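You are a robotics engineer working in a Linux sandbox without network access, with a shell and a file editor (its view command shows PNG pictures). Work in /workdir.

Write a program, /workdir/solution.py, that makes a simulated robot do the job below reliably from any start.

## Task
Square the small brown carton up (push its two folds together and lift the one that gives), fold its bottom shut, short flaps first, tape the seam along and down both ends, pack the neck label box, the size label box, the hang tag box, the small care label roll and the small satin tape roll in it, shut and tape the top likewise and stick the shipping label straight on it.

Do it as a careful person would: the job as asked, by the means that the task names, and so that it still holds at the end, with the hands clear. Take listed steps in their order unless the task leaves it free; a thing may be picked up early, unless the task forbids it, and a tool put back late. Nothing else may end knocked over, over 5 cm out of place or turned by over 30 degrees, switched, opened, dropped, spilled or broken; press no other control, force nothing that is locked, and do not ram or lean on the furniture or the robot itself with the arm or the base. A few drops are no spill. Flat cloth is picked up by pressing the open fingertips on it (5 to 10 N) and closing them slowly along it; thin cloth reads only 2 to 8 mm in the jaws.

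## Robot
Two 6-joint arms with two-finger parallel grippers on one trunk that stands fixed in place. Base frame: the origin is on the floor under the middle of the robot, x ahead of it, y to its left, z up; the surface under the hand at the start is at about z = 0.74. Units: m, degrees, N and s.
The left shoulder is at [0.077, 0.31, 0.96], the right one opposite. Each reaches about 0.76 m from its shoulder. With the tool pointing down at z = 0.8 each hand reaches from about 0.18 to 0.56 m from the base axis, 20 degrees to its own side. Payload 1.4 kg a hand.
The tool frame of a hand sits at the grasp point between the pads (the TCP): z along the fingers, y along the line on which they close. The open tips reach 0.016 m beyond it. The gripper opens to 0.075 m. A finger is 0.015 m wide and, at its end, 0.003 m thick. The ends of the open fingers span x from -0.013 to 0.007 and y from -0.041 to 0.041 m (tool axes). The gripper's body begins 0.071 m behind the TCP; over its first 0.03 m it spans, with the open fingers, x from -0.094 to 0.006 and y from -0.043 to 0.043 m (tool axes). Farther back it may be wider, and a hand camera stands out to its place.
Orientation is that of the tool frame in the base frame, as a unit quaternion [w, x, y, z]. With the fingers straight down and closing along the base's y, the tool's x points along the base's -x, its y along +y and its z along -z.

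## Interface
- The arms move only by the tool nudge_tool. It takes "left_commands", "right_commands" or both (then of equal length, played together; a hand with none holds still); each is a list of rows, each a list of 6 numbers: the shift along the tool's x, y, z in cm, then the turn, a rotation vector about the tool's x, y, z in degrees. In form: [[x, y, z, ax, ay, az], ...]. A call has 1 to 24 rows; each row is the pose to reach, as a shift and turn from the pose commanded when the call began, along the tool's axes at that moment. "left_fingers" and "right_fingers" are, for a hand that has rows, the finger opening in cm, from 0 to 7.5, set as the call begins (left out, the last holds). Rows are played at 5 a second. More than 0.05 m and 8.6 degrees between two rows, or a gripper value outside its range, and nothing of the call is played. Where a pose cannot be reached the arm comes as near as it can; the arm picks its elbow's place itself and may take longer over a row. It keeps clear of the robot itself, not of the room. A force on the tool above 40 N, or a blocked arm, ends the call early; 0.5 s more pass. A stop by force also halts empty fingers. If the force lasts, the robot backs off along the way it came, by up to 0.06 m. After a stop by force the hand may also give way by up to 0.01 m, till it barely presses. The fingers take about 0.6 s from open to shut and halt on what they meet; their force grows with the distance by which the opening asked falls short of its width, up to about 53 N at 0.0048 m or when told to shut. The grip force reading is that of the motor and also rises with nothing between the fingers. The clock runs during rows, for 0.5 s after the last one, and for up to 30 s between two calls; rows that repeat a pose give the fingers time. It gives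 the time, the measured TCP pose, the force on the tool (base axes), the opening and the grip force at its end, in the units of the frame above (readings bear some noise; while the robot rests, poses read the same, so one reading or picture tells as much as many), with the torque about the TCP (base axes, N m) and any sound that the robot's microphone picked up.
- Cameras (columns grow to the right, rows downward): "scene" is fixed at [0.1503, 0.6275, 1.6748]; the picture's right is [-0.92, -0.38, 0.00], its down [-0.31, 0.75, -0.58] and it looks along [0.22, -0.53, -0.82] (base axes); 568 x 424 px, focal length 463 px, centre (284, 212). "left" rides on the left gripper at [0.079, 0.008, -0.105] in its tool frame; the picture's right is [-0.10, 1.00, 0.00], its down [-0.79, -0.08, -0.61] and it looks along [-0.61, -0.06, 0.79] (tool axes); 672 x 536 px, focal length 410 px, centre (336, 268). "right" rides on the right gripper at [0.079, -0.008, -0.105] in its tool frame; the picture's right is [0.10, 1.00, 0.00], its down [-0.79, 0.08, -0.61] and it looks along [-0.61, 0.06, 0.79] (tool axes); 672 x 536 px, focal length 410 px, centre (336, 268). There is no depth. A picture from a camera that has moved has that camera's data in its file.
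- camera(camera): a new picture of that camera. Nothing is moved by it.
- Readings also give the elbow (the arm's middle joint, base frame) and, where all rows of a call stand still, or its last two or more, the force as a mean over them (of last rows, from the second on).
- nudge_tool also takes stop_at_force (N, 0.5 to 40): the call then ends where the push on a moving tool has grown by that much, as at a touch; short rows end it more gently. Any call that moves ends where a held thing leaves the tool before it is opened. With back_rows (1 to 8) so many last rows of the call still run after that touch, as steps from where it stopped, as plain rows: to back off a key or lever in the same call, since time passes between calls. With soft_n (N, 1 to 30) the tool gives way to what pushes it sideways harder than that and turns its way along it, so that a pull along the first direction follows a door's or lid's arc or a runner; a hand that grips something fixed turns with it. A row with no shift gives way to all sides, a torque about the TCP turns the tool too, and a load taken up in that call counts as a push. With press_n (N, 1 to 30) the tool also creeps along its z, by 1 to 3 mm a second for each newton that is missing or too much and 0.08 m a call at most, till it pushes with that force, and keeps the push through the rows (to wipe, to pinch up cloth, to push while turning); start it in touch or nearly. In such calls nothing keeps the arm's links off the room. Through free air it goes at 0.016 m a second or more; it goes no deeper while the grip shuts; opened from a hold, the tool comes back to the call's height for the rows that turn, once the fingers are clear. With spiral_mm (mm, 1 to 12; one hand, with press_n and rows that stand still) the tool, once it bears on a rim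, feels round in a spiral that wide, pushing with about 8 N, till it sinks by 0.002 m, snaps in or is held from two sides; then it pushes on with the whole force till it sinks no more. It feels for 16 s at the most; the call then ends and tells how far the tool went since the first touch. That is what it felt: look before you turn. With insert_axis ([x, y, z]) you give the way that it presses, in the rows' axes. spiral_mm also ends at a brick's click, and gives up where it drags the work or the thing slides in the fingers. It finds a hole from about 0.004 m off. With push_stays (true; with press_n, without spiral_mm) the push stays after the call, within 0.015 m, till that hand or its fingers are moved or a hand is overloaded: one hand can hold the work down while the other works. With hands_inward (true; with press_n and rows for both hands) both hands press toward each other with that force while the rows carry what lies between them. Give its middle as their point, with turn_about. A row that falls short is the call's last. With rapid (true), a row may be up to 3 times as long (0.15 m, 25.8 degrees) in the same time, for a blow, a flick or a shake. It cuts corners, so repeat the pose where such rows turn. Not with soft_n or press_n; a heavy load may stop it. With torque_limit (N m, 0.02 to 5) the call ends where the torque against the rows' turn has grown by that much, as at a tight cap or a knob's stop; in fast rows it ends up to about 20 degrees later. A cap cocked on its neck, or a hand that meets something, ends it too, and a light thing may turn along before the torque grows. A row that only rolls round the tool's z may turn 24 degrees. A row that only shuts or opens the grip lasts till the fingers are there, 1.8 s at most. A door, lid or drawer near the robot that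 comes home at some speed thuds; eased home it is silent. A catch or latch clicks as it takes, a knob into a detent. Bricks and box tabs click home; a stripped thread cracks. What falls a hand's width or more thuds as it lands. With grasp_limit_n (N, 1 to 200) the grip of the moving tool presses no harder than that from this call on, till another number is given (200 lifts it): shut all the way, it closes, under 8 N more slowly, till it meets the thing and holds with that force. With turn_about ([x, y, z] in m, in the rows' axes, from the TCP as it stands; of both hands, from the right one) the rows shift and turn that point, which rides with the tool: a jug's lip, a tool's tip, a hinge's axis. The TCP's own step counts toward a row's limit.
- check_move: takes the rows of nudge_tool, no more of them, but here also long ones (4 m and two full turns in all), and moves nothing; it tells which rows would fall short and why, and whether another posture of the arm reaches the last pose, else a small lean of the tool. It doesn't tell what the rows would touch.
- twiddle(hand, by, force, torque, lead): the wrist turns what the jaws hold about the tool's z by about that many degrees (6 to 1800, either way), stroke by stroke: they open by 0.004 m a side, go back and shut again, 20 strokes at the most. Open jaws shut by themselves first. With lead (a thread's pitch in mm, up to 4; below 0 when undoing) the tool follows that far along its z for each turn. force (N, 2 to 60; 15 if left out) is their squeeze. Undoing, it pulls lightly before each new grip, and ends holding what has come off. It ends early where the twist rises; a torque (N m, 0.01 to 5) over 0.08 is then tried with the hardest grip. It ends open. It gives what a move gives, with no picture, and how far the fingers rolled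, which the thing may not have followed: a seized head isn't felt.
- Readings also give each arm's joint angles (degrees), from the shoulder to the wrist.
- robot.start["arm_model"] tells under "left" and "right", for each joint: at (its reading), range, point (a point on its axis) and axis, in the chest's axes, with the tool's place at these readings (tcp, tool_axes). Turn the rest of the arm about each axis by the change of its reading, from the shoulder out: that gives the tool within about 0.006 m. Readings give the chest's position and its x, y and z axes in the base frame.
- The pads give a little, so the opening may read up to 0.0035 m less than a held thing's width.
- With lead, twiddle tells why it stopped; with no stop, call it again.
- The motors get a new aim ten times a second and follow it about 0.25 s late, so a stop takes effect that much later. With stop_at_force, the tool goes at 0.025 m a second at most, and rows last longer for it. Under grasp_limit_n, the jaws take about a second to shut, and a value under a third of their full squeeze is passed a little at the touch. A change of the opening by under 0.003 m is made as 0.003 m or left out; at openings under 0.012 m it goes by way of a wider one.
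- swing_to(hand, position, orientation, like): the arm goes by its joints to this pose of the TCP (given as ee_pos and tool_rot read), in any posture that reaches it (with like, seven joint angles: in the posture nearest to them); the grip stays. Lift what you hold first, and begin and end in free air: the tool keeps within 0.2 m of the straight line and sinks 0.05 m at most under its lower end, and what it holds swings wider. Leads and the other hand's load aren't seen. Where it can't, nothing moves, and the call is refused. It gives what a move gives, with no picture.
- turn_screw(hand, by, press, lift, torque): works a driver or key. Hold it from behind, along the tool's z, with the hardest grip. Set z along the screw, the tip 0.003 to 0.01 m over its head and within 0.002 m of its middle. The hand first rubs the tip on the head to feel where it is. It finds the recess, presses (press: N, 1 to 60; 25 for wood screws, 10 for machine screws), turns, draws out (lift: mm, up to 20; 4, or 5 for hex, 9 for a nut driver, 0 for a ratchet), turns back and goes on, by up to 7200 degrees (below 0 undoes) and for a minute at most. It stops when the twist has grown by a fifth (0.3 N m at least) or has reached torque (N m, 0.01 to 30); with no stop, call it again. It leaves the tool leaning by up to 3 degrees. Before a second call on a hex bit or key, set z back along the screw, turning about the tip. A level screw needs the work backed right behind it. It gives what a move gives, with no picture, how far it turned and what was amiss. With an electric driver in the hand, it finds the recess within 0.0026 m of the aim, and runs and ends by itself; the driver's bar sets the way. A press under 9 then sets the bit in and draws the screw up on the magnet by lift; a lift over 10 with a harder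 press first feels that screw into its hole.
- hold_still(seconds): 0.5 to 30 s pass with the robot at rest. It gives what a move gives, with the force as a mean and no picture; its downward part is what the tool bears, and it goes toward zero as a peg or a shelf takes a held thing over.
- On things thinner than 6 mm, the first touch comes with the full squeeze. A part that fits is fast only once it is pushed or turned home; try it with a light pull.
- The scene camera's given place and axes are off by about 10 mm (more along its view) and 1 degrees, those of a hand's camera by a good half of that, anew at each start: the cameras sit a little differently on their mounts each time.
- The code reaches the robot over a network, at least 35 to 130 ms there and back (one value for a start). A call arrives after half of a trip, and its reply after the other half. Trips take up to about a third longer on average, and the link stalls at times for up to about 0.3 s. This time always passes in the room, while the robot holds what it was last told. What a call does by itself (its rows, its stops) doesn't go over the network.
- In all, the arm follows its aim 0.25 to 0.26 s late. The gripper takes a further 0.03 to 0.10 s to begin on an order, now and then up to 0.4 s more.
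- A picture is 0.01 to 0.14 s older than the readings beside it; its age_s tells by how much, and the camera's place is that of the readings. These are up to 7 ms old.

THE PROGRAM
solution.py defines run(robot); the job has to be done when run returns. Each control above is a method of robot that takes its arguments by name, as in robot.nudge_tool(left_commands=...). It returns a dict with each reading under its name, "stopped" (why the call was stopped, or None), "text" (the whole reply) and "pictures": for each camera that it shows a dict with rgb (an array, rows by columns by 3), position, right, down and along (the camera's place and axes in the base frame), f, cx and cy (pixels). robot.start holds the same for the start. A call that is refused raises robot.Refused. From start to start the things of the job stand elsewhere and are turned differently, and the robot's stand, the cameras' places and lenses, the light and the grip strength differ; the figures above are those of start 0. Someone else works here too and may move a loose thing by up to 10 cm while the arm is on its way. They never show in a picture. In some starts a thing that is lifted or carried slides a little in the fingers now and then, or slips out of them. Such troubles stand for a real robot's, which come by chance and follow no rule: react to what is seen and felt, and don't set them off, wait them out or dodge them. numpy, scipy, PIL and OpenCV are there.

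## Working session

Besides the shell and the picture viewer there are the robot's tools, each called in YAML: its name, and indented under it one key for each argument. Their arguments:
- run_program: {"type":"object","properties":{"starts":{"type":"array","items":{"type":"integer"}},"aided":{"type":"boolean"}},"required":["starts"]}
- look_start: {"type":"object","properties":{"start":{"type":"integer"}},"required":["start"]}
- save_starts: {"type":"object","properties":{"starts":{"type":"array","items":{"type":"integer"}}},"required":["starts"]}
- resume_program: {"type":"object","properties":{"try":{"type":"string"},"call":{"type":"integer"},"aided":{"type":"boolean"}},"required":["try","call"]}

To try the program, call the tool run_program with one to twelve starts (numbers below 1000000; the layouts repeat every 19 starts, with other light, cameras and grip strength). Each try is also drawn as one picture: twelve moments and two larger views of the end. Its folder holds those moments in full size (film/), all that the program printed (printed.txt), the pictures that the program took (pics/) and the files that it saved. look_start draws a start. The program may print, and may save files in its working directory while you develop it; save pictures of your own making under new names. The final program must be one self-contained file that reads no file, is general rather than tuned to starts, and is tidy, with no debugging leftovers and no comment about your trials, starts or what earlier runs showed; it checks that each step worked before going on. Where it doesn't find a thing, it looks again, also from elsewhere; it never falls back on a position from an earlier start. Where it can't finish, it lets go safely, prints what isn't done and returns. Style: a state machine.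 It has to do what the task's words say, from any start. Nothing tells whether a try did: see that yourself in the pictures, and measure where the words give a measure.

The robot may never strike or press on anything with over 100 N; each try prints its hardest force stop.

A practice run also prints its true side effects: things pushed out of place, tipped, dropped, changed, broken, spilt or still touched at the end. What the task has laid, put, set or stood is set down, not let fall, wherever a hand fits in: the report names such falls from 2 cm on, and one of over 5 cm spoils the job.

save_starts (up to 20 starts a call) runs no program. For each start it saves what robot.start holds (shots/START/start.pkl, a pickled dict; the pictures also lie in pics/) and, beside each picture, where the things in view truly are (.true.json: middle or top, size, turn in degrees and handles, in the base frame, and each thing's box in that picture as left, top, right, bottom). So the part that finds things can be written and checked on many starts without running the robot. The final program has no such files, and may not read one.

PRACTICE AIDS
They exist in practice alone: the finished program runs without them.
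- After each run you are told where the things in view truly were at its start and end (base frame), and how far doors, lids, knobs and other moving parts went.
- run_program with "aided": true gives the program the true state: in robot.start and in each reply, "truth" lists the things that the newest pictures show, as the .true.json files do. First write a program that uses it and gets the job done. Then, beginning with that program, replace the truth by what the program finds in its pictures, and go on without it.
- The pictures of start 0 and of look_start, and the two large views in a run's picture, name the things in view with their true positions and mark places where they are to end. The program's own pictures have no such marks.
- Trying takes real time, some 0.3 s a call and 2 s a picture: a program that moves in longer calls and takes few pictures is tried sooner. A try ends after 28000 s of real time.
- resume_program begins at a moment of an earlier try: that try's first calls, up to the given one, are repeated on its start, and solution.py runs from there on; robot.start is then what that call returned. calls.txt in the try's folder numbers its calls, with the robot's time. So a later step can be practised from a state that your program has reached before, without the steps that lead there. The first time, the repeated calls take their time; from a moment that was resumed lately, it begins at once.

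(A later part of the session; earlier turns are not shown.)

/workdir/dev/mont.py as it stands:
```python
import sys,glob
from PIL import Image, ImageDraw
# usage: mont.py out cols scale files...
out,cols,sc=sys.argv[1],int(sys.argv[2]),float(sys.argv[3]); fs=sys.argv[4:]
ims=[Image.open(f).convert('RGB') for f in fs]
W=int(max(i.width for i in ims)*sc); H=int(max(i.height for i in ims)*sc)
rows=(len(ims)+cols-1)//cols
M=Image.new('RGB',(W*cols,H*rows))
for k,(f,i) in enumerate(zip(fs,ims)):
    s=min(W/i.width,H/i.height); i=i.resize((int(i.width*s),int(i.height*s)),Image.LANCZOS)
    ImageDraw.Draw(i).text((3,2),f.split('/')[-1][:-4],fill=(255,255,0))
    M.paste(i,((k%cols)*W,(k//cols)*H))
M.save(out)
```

View /workdir/tmp/m.png

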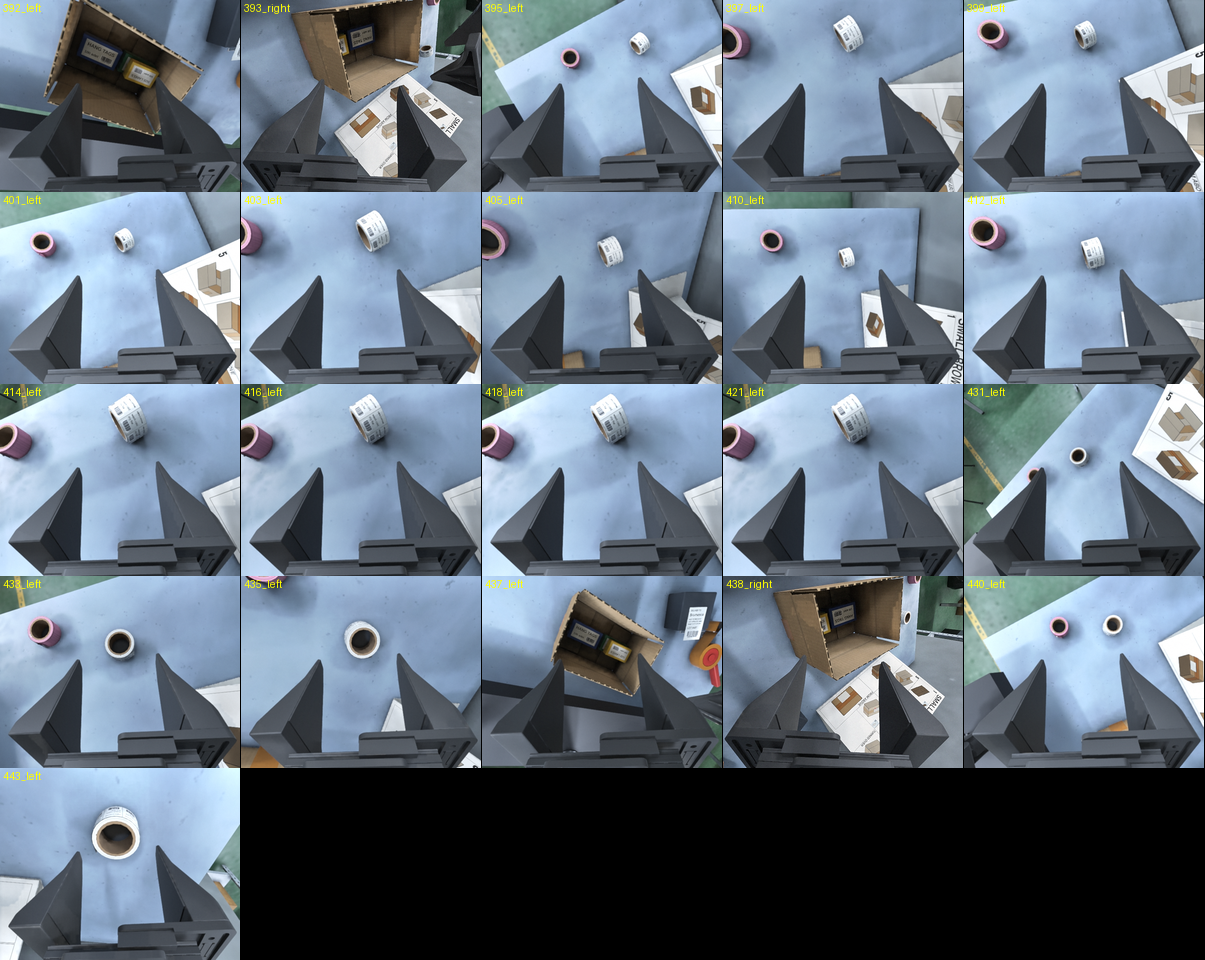

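```bash
cd /workdir && python dev/mont.py tmp/m.png 5 0.36 $(ls runs/100_start132/pics/*.png | awk -F/ '{split($NF,a,"_"); if (a[1]>=368 && a[1]<=391) print}') runs/100_start127/pics/{011_left,012_right,014_left,015_right,065_left,067_left,070_right,075_left,086_right,100_left}.png; grep -n "" runs/100_start132/calls.txt | sed -n '345,362p' | tr '\n' ';'
```

```text
345:345 656.6 s camera;346:346 656.7 s camera;347:347 659.5 s nudge_tool;348:348 659.6 s camera;349:349 661.7 s nudge_tool;350:350 661.8 s camera;351:351 663.6 s nudge_tool;352:352 663.6 s camera;353:353 665.0 s nudge_tool;354:354 665.1 s camera;355:355 667.3 s nudge_tool;356:356 667.3 s camera;357:357 669.3 s nudge_tool;358:358 669.4 s camera;359:359 670.7 s nudge_tool;360:360 671.8 s nudge_tool;361:361 673.0 s nudge_tool;362:362 674.7 s nudge_tool;
```

View /workdir/tmp/m.png

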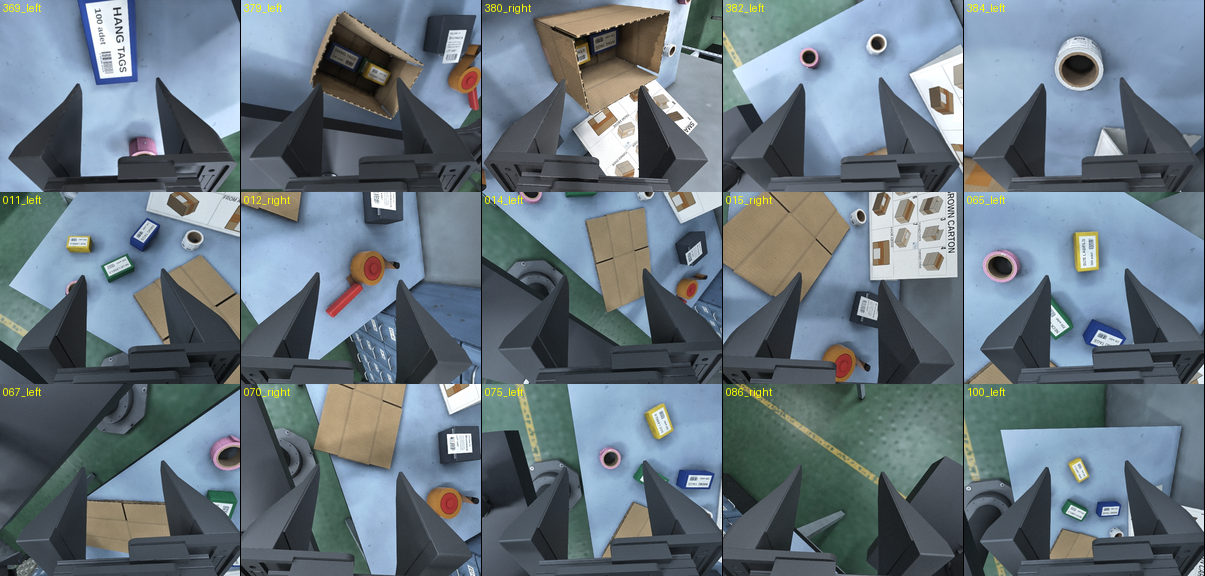

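```bash
cd /workdir; cmp solution.py tmp/solution_100.py && echo same; diff -rq src tmp/src_100; grep -n "Berth\|BERTHS" src/*.py; cat src/i_handling.py
```

```text
same
src/i_handling.py:254:class Berth:
src/i_handling.py:266:BERTHS = {'neck label box': Berth(0.065, 0, 46, 0.01), 'size label box': Berth(0.073, 0.034, 46, 0.002),
src/i_handling.py:267:          'hang tag box': Berth(-0.047, 0, -3, 0.034), 'care label roll': Berth(-0.008, 0.036, 1, 0),
src/i_handling.py:268:          'satin tape roll': Berth(-0.07, 0.036, -7, 0)}
src/j_layout.py:96:        berths = [(good, BERTHS[good.name]) for good in GOODS]
src/j_layout.py:261:        berth, (left, right) = BERTHS[good.name], self.arms
src/k_job.py:595:        berthed = BERTHS[good.name].holding(good, carton)
# ------------------------------------------------------------------------------ how the hands take the carton

DRAG_SPOTS = {'left': [(x, y) for y in (0.06, 0.0) for x in (-0.03, -0.08, 0.03, 0.09)],
              'right': [(x, y) for y in (-0.19, -0.14) for x in (0.0, -0.06, 0.05, 0.1)]}
AJAR, OVERBEND, SPRUNG, HANGING, SHUT = 6, 110, 55, 44, 64
GAUGE = 0.014


def drag_poses(arm, blanks, spot, turn):
    """The fingertips on one spot of the flat carton, as it passes through these places."""
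    points = [blank.over(*spot, 0.009) for blank in blanks]
    return [tip_at(down(arm.bearing(point) + turn, 14 * cos(turn), -14 * sin(turn)), point) for point in points]


def fence_pose(tube, wall):
    """The left fingertips against the left fold of the lying tube; the hand leans off the rising wall."""
    lean = np.interp(wall, (20, 60, 100), (-24, -30, -52))
    return tip_at(down(tube.yaw, 0, lean), tube.over(0, LENGTH / 2 + 0.003, 0.003))


def arc_pose(tube, wall):
    """The right hand at the right fold, which rises on an arc.

    A flat carton gives only to a push at the very height of its crease. The leading fingertip is there
    when the other finger stands on the table. A tube that is a little open takes the side of the finger.
    """
    rise = CARD + WIDTH * sin(wall)
    lean, low = (24, 0) if tube.wall < AJAR else (np.interp(wall, (7, 30, 130), (-8, 0, 30)), min(rise, 0.012))
    R = down(tube.yaw, 0, lean)
    return tip_at(R, tube.over(0, -LENGTH / 2 - WIDTH * cos(wall), rise - low) - R @ EY * (GAUGE / 2 + 0.003))


def squeeze(arm, tube, wall):
    """The push along the line between the two folds that bends the creases at this angle of the walls."""
    force = np.interp(wall, (7, 14, 25, 35, 50, 70, 100), (21, 16, 11, 8, 5.5, 4, 3))
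    if arm.side > 0:
        return tube.toward(-EY) * force * cos(0.4 * wall) - EZ * min(wall / 30, 1.5)
    return tube.toward((0, cos(0.4 * wall), -sin(0.4 * wall))) * force


def righting_poses(tube, stood, slant):
    """The way in to the upper bottom flap of the lying tube, and the swing that stands it up."""
    def hand(pitch, yaw, point):
        return tip_at(rot_z(yaw) @ rot(EY, pitch) @ rot_z(slant) @ axes(EX, -EY), point)

    start = tube.over(-0.097, -WIDTH * cos(tube.wall), 1.5 * CARD + WIDTH * sin(tube.wall))
    end = stood.at(*stood.across / 2)
    entry = [hand(35, tube.yaw, start + tube.toward(d)) for d in ((-0.06, 0, 0.04), (-0.035, -0.01, 0), ZERO)]
    swing = [hand(35, tube.yaw, start + EZ * 0.045)]
    for pitch, height in ((42, 0.24), (60, 0.275), (80, 0.265), (93, 0.245), (93, 0.222)):
        share = np.interp(pitch, (35, 80), (0, 1))
        x, y, _ = start + (end - start) * share
        swing.append(hand(pitch, tube.yaw + (stood.yaw - tube.yaw) * share, vec(x, y, TABLE + height)))
    return entry, swing


def pinch_pose(arm, carton, lift=0.0):
    """The fingers about the standing short flap on the arm's side."""
    point = carton.at(0, arm.side * (LENGTH + CARD) / 2, SHORT_HINGE + FLAP - 0.028 + lift)
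    return tip_at(down(carton.yaw + carton.wall - 90, 35), point)


def passing(start, end, step=0.015, turn=4.0):
    """The states through which a carton passes, the last one included."""
    def state(carton):
        return vec(carton.x, carton.y, carton.yaw, carton.yaw + carton.wall)

    return [replace(end.placed(values), wall=values[3] - values[2])
            for values in steps(state(start), state(end), vec(step, step, turn, turn))]


def sheared(stood):
    """The standing tube pushed past square, to the stop of its folds, so that it then stays square."""
    return replace(stood, x=stood.x + 0.027, y=stood.y + 0.01, yaw=stood.yaw - 33, wall=138.0)


@dataclass(frozen=True)
class Fold:
    """Folds a flap by pressing the slanted edge of the shut fingers down on its free edge.

    The push is nearly vertical, so it pins the carton rather than shoving it. Lean, pitch and force are
    given at the flap angles KNOTS; bias is the share of the force that goes along the flap's edge, and
    overlap is how far the fingertips lie in from that edge in the end.
    """
    flap: str
    along: float
    leans: tuple
    pitches: tuple
    forces: tuple
    bias: float = 0.0
    overlap: float = 0.021
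    KNOTS, TILTS = (0, 17, 45, 58, 80, 92), (16, 18, 18, 16, 6, 0)

    @property
    def short(self):
        return self.flap in ('left', 'right')

    def normal(self, angle):
        return FLAPS[self.flap] * cos(angle) + EZ * sin(angle)

    def point(self, angle, out):
        """A point on the outside of the flap, that far from its hinge."""
        o = FLAPS[self.flap]
        span, hinge, way = (LENGTH, SHORT_HINGE, EX) if self.short else (WIDTH, LONG_HINGE, EY)
        return (o * (span + CARD) / 2 + EZ * hinge + way * self.along
                + self.normal(angle + 90) * out + self.normal(angle) * 0.002)

    def pose(self, carton, angle):
        o = FLAPS[self.flap]
        lean, pitch = (np.interp(angle, self.KNOTS, values) for values in (self.leans, self.pitches))
        R = rot(-EY if self.short else -EX, pitch) @ axes(o * sin(lean) - EZ * cos(lean), o)
        lower = -np.sign(R[2, 1]) * min(1, pitch / 10)
        slant = vec(-0.677, 0.13 * lower, -0.736)
        rise, run = R @ slant @ EZ, -R @ slant @ o
        overlap = np.interp(angle, (45, 75), (0.021, self.overlap))
        flush, out = 90 - azimuth((run, rise)), FLAP - overlap * math.hypot(run, rise)
        touch = self.point(min(angle, flush), FLAP) + self.point(max(angle, flush), out) - self.point(flush, out)
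        return carton.frame @ pose(R, touch - R @ (vec(-0.003, 0.003 * lower, 0.017) + overlap * slant))

    def push(self, carton, angle):
        tilt, force = (np.interp(angle, self.KNOTS, values) for values in (self.TILTS, self.forces))
        way = -FLAPS[self.flap] * sin(tilt) - EZ * cos(tilt) + (EX if self.short else EY) * self.bias
        return carton.toward(way) * force

    def press(self, arm, carton, start, end):
        angles = steps(start, end, 6.5)
        return arm.along([self.pose(carton, a) for a in angles], [self.push(carton, a) for a in angles])


RIGHT_FOLD = Fold('right', -0.01, (26,) * 6, (24, 22, 18.5, 17, 14.5, 12.5), (2.5, 6.5, 4.8, 4, 3.5, 3.5), -0.12)
LEFT_FOLD = Fold('left', -0.023, (30, 30, 30, 30, 34, 37), (18, 15, 9.5, 7, 3, 3), (2.5, 6.5, 4.8, 4, 6, 6), 0, 0.015)
BRIDGE = Fold('left', -0.017, (31,) * 6, (6,) * 6, (3.5,) * 6, 0, 0.015)
FAR_FOLD = Fold('far', 0.084, (13, 13, 10, 5, -3, -5), (47, 48, 55, 60, 61, 60), (3, 9.5, 6.8, 6, 6.2, 7))
NEAR_FOLD = Fold('near', 0.055, (21, 21, 21, 22, 31, 35.5), (25, 25, 21, 18, 12, 12), (3, 10, 6.8, 6.6, 7.4, 8.4))


def pin_pose(carton):
    """The right fingertips on the far flap, to keep it shut while the near one is folded."""
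    return tip_at(down(carton.yaw, 38, 30), carton.at(0.035, -0.085, LID))


def cage_pose(arm, carton, out=0.0, up=0.0):
    """The half open fingers about a corner of the shut carton; the two hands take opposite corners."""
    pitch, inset = (22, 0.013) if arm.side > 0 else (31, 0.011)
    corner = vec(-WIDTH / 2 - CARD, LENGTH / 2 + CARD, 0) + unit(EX - EY) * (inset - out)
    point = carton.at(*corner * arm.side + EZ * (LID - 0.019 + up))
    return tip_at(rot(rot_z(arm.bearing(point)) @ -EY, pitch) @ down(carton.yaw - 45), point)


SPIT_GRIP, SPIT_CLEAR, SPIT_DOWN, SPIT_ROLL = 0.105, 0.15, 0.074, 165


def spit_pose(arm, carton, height, roll, out=0.0):
    """The shut fingertips on an end wall, by which the hands roll the carton over as on a spit."""
    z = -arm.side * EY * cos(15) + (EX * sin(55) - EZ * cos(55)) * sin(15)
    R = rot_z(carton.yaw) @ axes(z, rot(EY, roll - 60) @ -EZ)
    return tip_at(R, carton.over(0, arm.side * (LENGTH / 2 + CARD + out), height))


# ------------------------------------------------------------------- how they take the gun, goods and label

def gun_grip(along, yaw, pitch, lean=0):
    """The fingers about the gun's handle, in the gun's frame; they may lean about the handle to reach farther."""
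    return pose(rot(EX, lean) @ down(yaw, pitch), (along, -0.019, abs(lean) / 2300 - 0.003))


HOVER = 0.045
TURNING_GRIP, TAPING_GRIP = gun_grip(-0.085, 0, 12), raised(gun_grip(-0.037, 180, 0), -0.002)
GUN_GRIPS = [gun_grip(along, yaw, pitch, lean) for lean in (0, 12, -12, 24, -24, 36, -36)
             for pitch in (12, 28, -8, 44, 58) for along in (-0.085, -0.05, -0.135) for yaw in (0, 180)]
ROLLER = vec(0.1415, -0.0505, 0)
GUN_LOAD, GUN_SAG, HANDLE = (0.45, vec(0.062, -0.01, 0)), vec(0.002, 0.002, 0.007), 0.022
GUN_BALLS = np.array([(*apply(inverse(TAPING_GRIP), ball[:3]), ball[3]) for ball in (
    *((0.038 + 0.03 * cos(a), 0.008 + 0.03 * sin(a), 0, 0.03) for a in range(0, 360, 60)),
    *((*ROLLER[:2], z, 0.014) for z in (-0.015, 0.015)), (0.12, -0.03, 0, 0.028),
    *((x, -0.019, 0, 0.02) for x in (-0.14, -0.11, -0.08, -0.05)))])

# The roller's way: its place along the seam and over the top, the gun's lean, and the push along and up.
TAPE_START = np.array([(-0.16, 0, -10, 0, 0), (-0.14, -0.04, -10, 0, 0), (-0.1255, -0.04, -10, 1, 0.5)])
TAPE_CATCH = np.array([(-0.1255, -0.04, -10, 5, 0.5), (-0.1255, -0.028, -10, 5, 1)])
TAPE_RISE = np.array([TAPE_CATCH[-1], (-0.1255, -0.004, -8, 3.5, 0), (-0.1255, 0.016, -5, 0, 0),
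                      (-0.106, 0.02, 0, 0, 0), (-0.104, 0.012, 0, 0, -5), (-0.03, 0.012, 5, 1, -5)])
TAPE_FALL = np.array([TAPE_RISE[-1], (0.025, 0.012, 20, 0, -5), (0.07, 0.012, 59, 0, -5), (0.1, 0.012, 59, 0, -5),
                      (0.112, 0.012, 59, 0, -3), (0.13, 0.004, 59, 0, 0), (0.13, -0.012, 59, 0, 0),
                      (0.1255, -0.012, 59, -5.4, -1.2), (0.1255, -0.033, 59, -5.4, -0.9)])
TAPE_DETOUR = np.array([TAPE_FALL[-2], (0.137, -0.012, 59, 0, 0), (0.135, -0.021, 59, 0, 0),
                        (0.1255, -0.021, 59, -5.4, -1.2), TAPE_FALL[-1]])
TAPE_CUT = np.array([TAPE_FALL[-1], (0.1255, -0.046, 59, -5.4, -0.7), (0.1255, -0.046, 59, 0, 0),
                     (0.14, -0.046, 59, 0, 0)])


def taping_pose(carton, along, over, lean):
    R = np.column_stack([(0, -sin(lean), -cos(lean)), (0, -cos(lean), sin(lean)), -EX])
    return shifted(carton.frame @ pose(R, vec(0, along, LID + over) - R @ ROLLER) @ TAPING_GRIP, GUN_SAG)


def rolling(arm, carton, way, step):
    rows = [row for a, b in zip(way, way[1:]) for row in steps(a, b, vec(step, step, 5, 9, 9))]
    poses = [taping_pose(carton, *row[:3]) for row in rows]
    forces = [carton.toward((0, *row[3:])) for row in rows]
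    lever = apply(inverse(TAPING_GRIP), ROLLER)
    return arm.along(poses, [np.r_[force, np.cross(T[:3, :3] @ lever, force)] for T, force in zip(poses, forces)])


ANCHOR_PUSH = -16 * EZ


def anchor_poses(carton):
    """Ways for the left hand to pin the carton beside the seam while the gun rolls down the left end."""
    return [tip_at(down(carton.yaw + yaw, pitch) @ rot_z(roll), carton.at(0.06, 0.091, LID))
            for yaw in (-112, -120, -104, -127) for pitch in (57, 64, 50) for roll in (-30, -15, -45, 0)]


@dataclass(frozen=True)
class Grasp:
    """A hand about a good, across its width; the fingers point along its x, that far beyond its middle.

    A hand that comes askew turns the good into line as it shuts.
    """
    arm: Arm
    good: Good
    pitch: float
    offset: float = 0.0
    skew: float = 0.0

    @property
    def opening(self):
        return OPEN if self.skew else min(OPEN, self.good.size[1] + 0.022)

    def aligned(self, good):
        x, y, _ = good.over(self.offset, 0, 0) - rot_z(good.yaw + self.skew) @ EX * self.offset
        return good.placed((x, y, good.yaw + self.skew))

    def pose(self, good):
        point = good.at(self.offset + 0.007 * math.tan(rad(max(self.pitch, 0))), 0, good.size[2] - 0.016)
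        return tip_at(down(good.yaw, self.pitch), point)

    def reach(self, good=None):
        T = self.pose(good or self.aligned(self.good))
        return Reach(self.arm, [T, raised(T, 0.03)], self.opening, gap=0.006)


def tipping_poses(thing, side, yaw, pitch):
    """The way down onto a thing on edge, the tilt that takes it past its balance, and the way off it."""
    half, middle = thing.thickness / 2, thing.centre[2] - TABLE
    T = tip_at(down(thing.yaw + yaw, pitch), thing.centre + EZ * (middle - 0.018))
    hinge = pose(rot_z(thing.yaw), thing.over(0, side * half, 0))
    tilts = [hinge @ pose(rot(-EX * side, angle), ZERO) @ inverse(hinge) @ T
             for angle in steps(0, azimuth((middle, half)) + 14, 6)]
    return [raised(T, HOVER), T, *tilts, shifted(tilts[-1], EZ * 0.01 - tilts[-1][:3, 2] * 0.045)]


@dataclass(frozen=True)
class Berth:
    """A good's place on the carton's middle line: how far right of its middle and how far above its floor."""
    along: float
    layer: float
    pitch: float
    offset: float

    def holding(self, good, carton):
        x, y, z = carton.over(0, -self.along, 2 * CARD + 0.0005 + self.layer)
        return replace(good, x=x, y=y, yaw=carton.yaw - 90, base=z)


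BERTHS = {'neck label box': Berth(0.065, 0, 46, 0.01), 'size label box': Berth(0.073, 0.034, 46, 0.002),
          'hang tag box': Berth(-0.047, 0, -3, 0.034), 'care label roll': Berth(-0.008, 0.036, 1, 0),
          'satin tape roll': Berth(-0.07, 0.036, -7, 0)}


def threaded(arm, start, width, held, carton):
    """Poses from inside the carton up past its standing flaps, each as clear of them as reach allows."""
    changes = np.array(list(itertools.product(np.linspace(-1, 1, 5), (-1, 0, 1), np.linspace(-1, 1, 5), (-1, 0, 1))))
    ahead, aside, boxes, poses = carton.toward(EY), carton.toward(EX), carton.boxes()[:8], [start]
    shifts = changes[:, :2] @ (0.01 * ahead, 0.004 * aside) + EZ * 0.018
    turns = turned(changes[:, 2:] @ (5 * aside, 2 * ahead))
    while poses[-1][2, 3] < TABLE + 0.235:
        R, p = turns @ poses[-1][:3, :3], poses[-1][:3, 3] + shifts
        Q, room = arm.solve(R, p)
        gaps = box_gaps(*arm.balls(Q, width, held), boxes).min(1)
        merit = (np.minimum(gaps, 0.016) / 0.003 + np.minimum(room, 12) / 2
                 + np.minimum(arm.solve(R, p + EZ * 0.04)[1], 12) / 8 - 0.1 * (changes ** 2).sum(1))
        poses.append(pose(R[np.argmax(merit)], p[np.argmax(merit)]))
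    return poses


LABEL_FREE, LABEL_ACROSS = 0.083, 0.038


@dataclass(frozen=True)
class LabelHold:
    """The right hand pinching the label's end, turned by slant in its plane, with the camera to one side.

    The label slopes down from the fingers, by one angle as it is peeled off and by another as it is laid.
    """
    slant: float
    side: int
    peel: float
    lay: float

    def pose(self, yaw, slope, point):
        return tip_at(rot_z(yaw) @ rot(EY, slope) @ rot_z(self.slant) @ axes(EX, EY * self.side), point)

    def peeling(self, label):
        """The way in to the overhanging end of the label, and the way off the feeder with it."""
        T = self.pose(label.yaw, self.peel, label.at(0.05 - LABEL_FREE, 0, 0))
        return [shifted(T, EZ * up - T[:3, 2] * back) for back, up in ((0.035, 0), (0, 0), (0.02, 0.02), (0.03, 0.07))]

    def laying(self, carton):
        """The way down till the free end lies on the far flap, and the way out once the fingers are open."""
        point = carton.at(LABEL_ACROSS, 0.05 - LABEL_FREE * cos(self.lay), LID + LABEL_FREE * sin(self.lay))
        T, back = self.pose(carton.yaw + 90, self.lay, point), rot_z(carton.yaw + self.slant / 2) @ -EY
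        return [shifted(T, EZ * up + back * out) for out, up in ((0, 0.04), (0, -0.008), (0.038, 0), (0.06, 0.04))]

    def balls(self):
        T = inverse(self.pose(0, 0, ZERO))
        return np.array([(*apply(T, vec(x, y, 0)), 0.015) for x in (0.025, 0.05, 0.075) for y in (-0.022, 0.022)])


def stuck_label(carton):
    x, y, z = carton.at(LABEL_ACROSS, 0, LID)
    return Label(x, y, carton.yaw + 90, z)


def dab_pose(carton, along, across=0.0):
    return tip_at(down(carton.yaw - 90, 40), carton.at(LABEL_ACROSS + across, along, LID))
```

```bash
cd /workdir; grep -n "    def \|^class \|^def " src/k_job.py
```

```text
3:def require(condition, trouble):
8:class Job:
14:    def __init__(self, robot):
23:    def run(self):
29:    def step(self):
44:    def after_setback(self, name):
52:    def after_failure(self, name):
59:    def carton(self):
63:    def station(self):
68:    def play(self, *motions, **options):
71:    def move(self, goals, grip=None, past=(), rest=0):
74:    def lift(self, *arms, height=0.04):
76:        def way_out(arm):
83:    def approach(self, arm, thing, hover, opening):
94:    def grip(self, arm, thing, T, width, hard=False):
103:    def take_up(self, arm, held, load=None):
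109:    def release(self, arm, opening):
116:    def put(self, arm, T, past=()):
126:    def put_back(self, arm):
130:    def back_off(self, arm):
137:    def give_up(self, arm):
154:    def let_go(self):
165:    def pick(self, grasp):
175:    def relocate(self, grasp, place):
183:    def survey(self):
191:    def recover(self):
206:    def clear_space(self):
218:    def drag_blank(self):
235:    def square_up(self):
247:        def swing(start, end, share=1.0):
252:        def leave(out, up):
255:        def slack():
280:    def review_tube(self):
293:    def stand_up(self):
308:    def bring_to_station(self):
334:    def review_station(self):
338:    def swing_gun(self, goal):
357:    def park_gun(self):
360:    def begin_fold(self, arm, fold):
370:    def press(self, arm, fold, *angles):
377:    def fold_short_flaps(self):
393:    def fold_far_flap(self):
409:    def fold_near_flap(self):
421:    def review_flaps(self):
439:    def hold_down(self):
447:    def start_tape(self):
469:    def catch_tape(self, attempt):
481:    def roll(self, way, step):
485:    def run_tape(self):
507:    def lay_gun_down(self):
512:    def seam_taped(self, carton, arm):
518:    def end_taped(self, carton, arm):
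523:    def check_tape(self):
530:    def slide(self, station):
536:        def squeeze(arm, each):
549:    def turn_over(self):
556:        def through(stages, **options):
570:    def review_turn(self):
580:    def pack(self):
612:    def stick_label(self):
646:    def dab(self, along, across=0.0):
651:    def check_label(self):
665:    def return_gun(self):
671:    def withdraw(self):
675:def run(robot):
```

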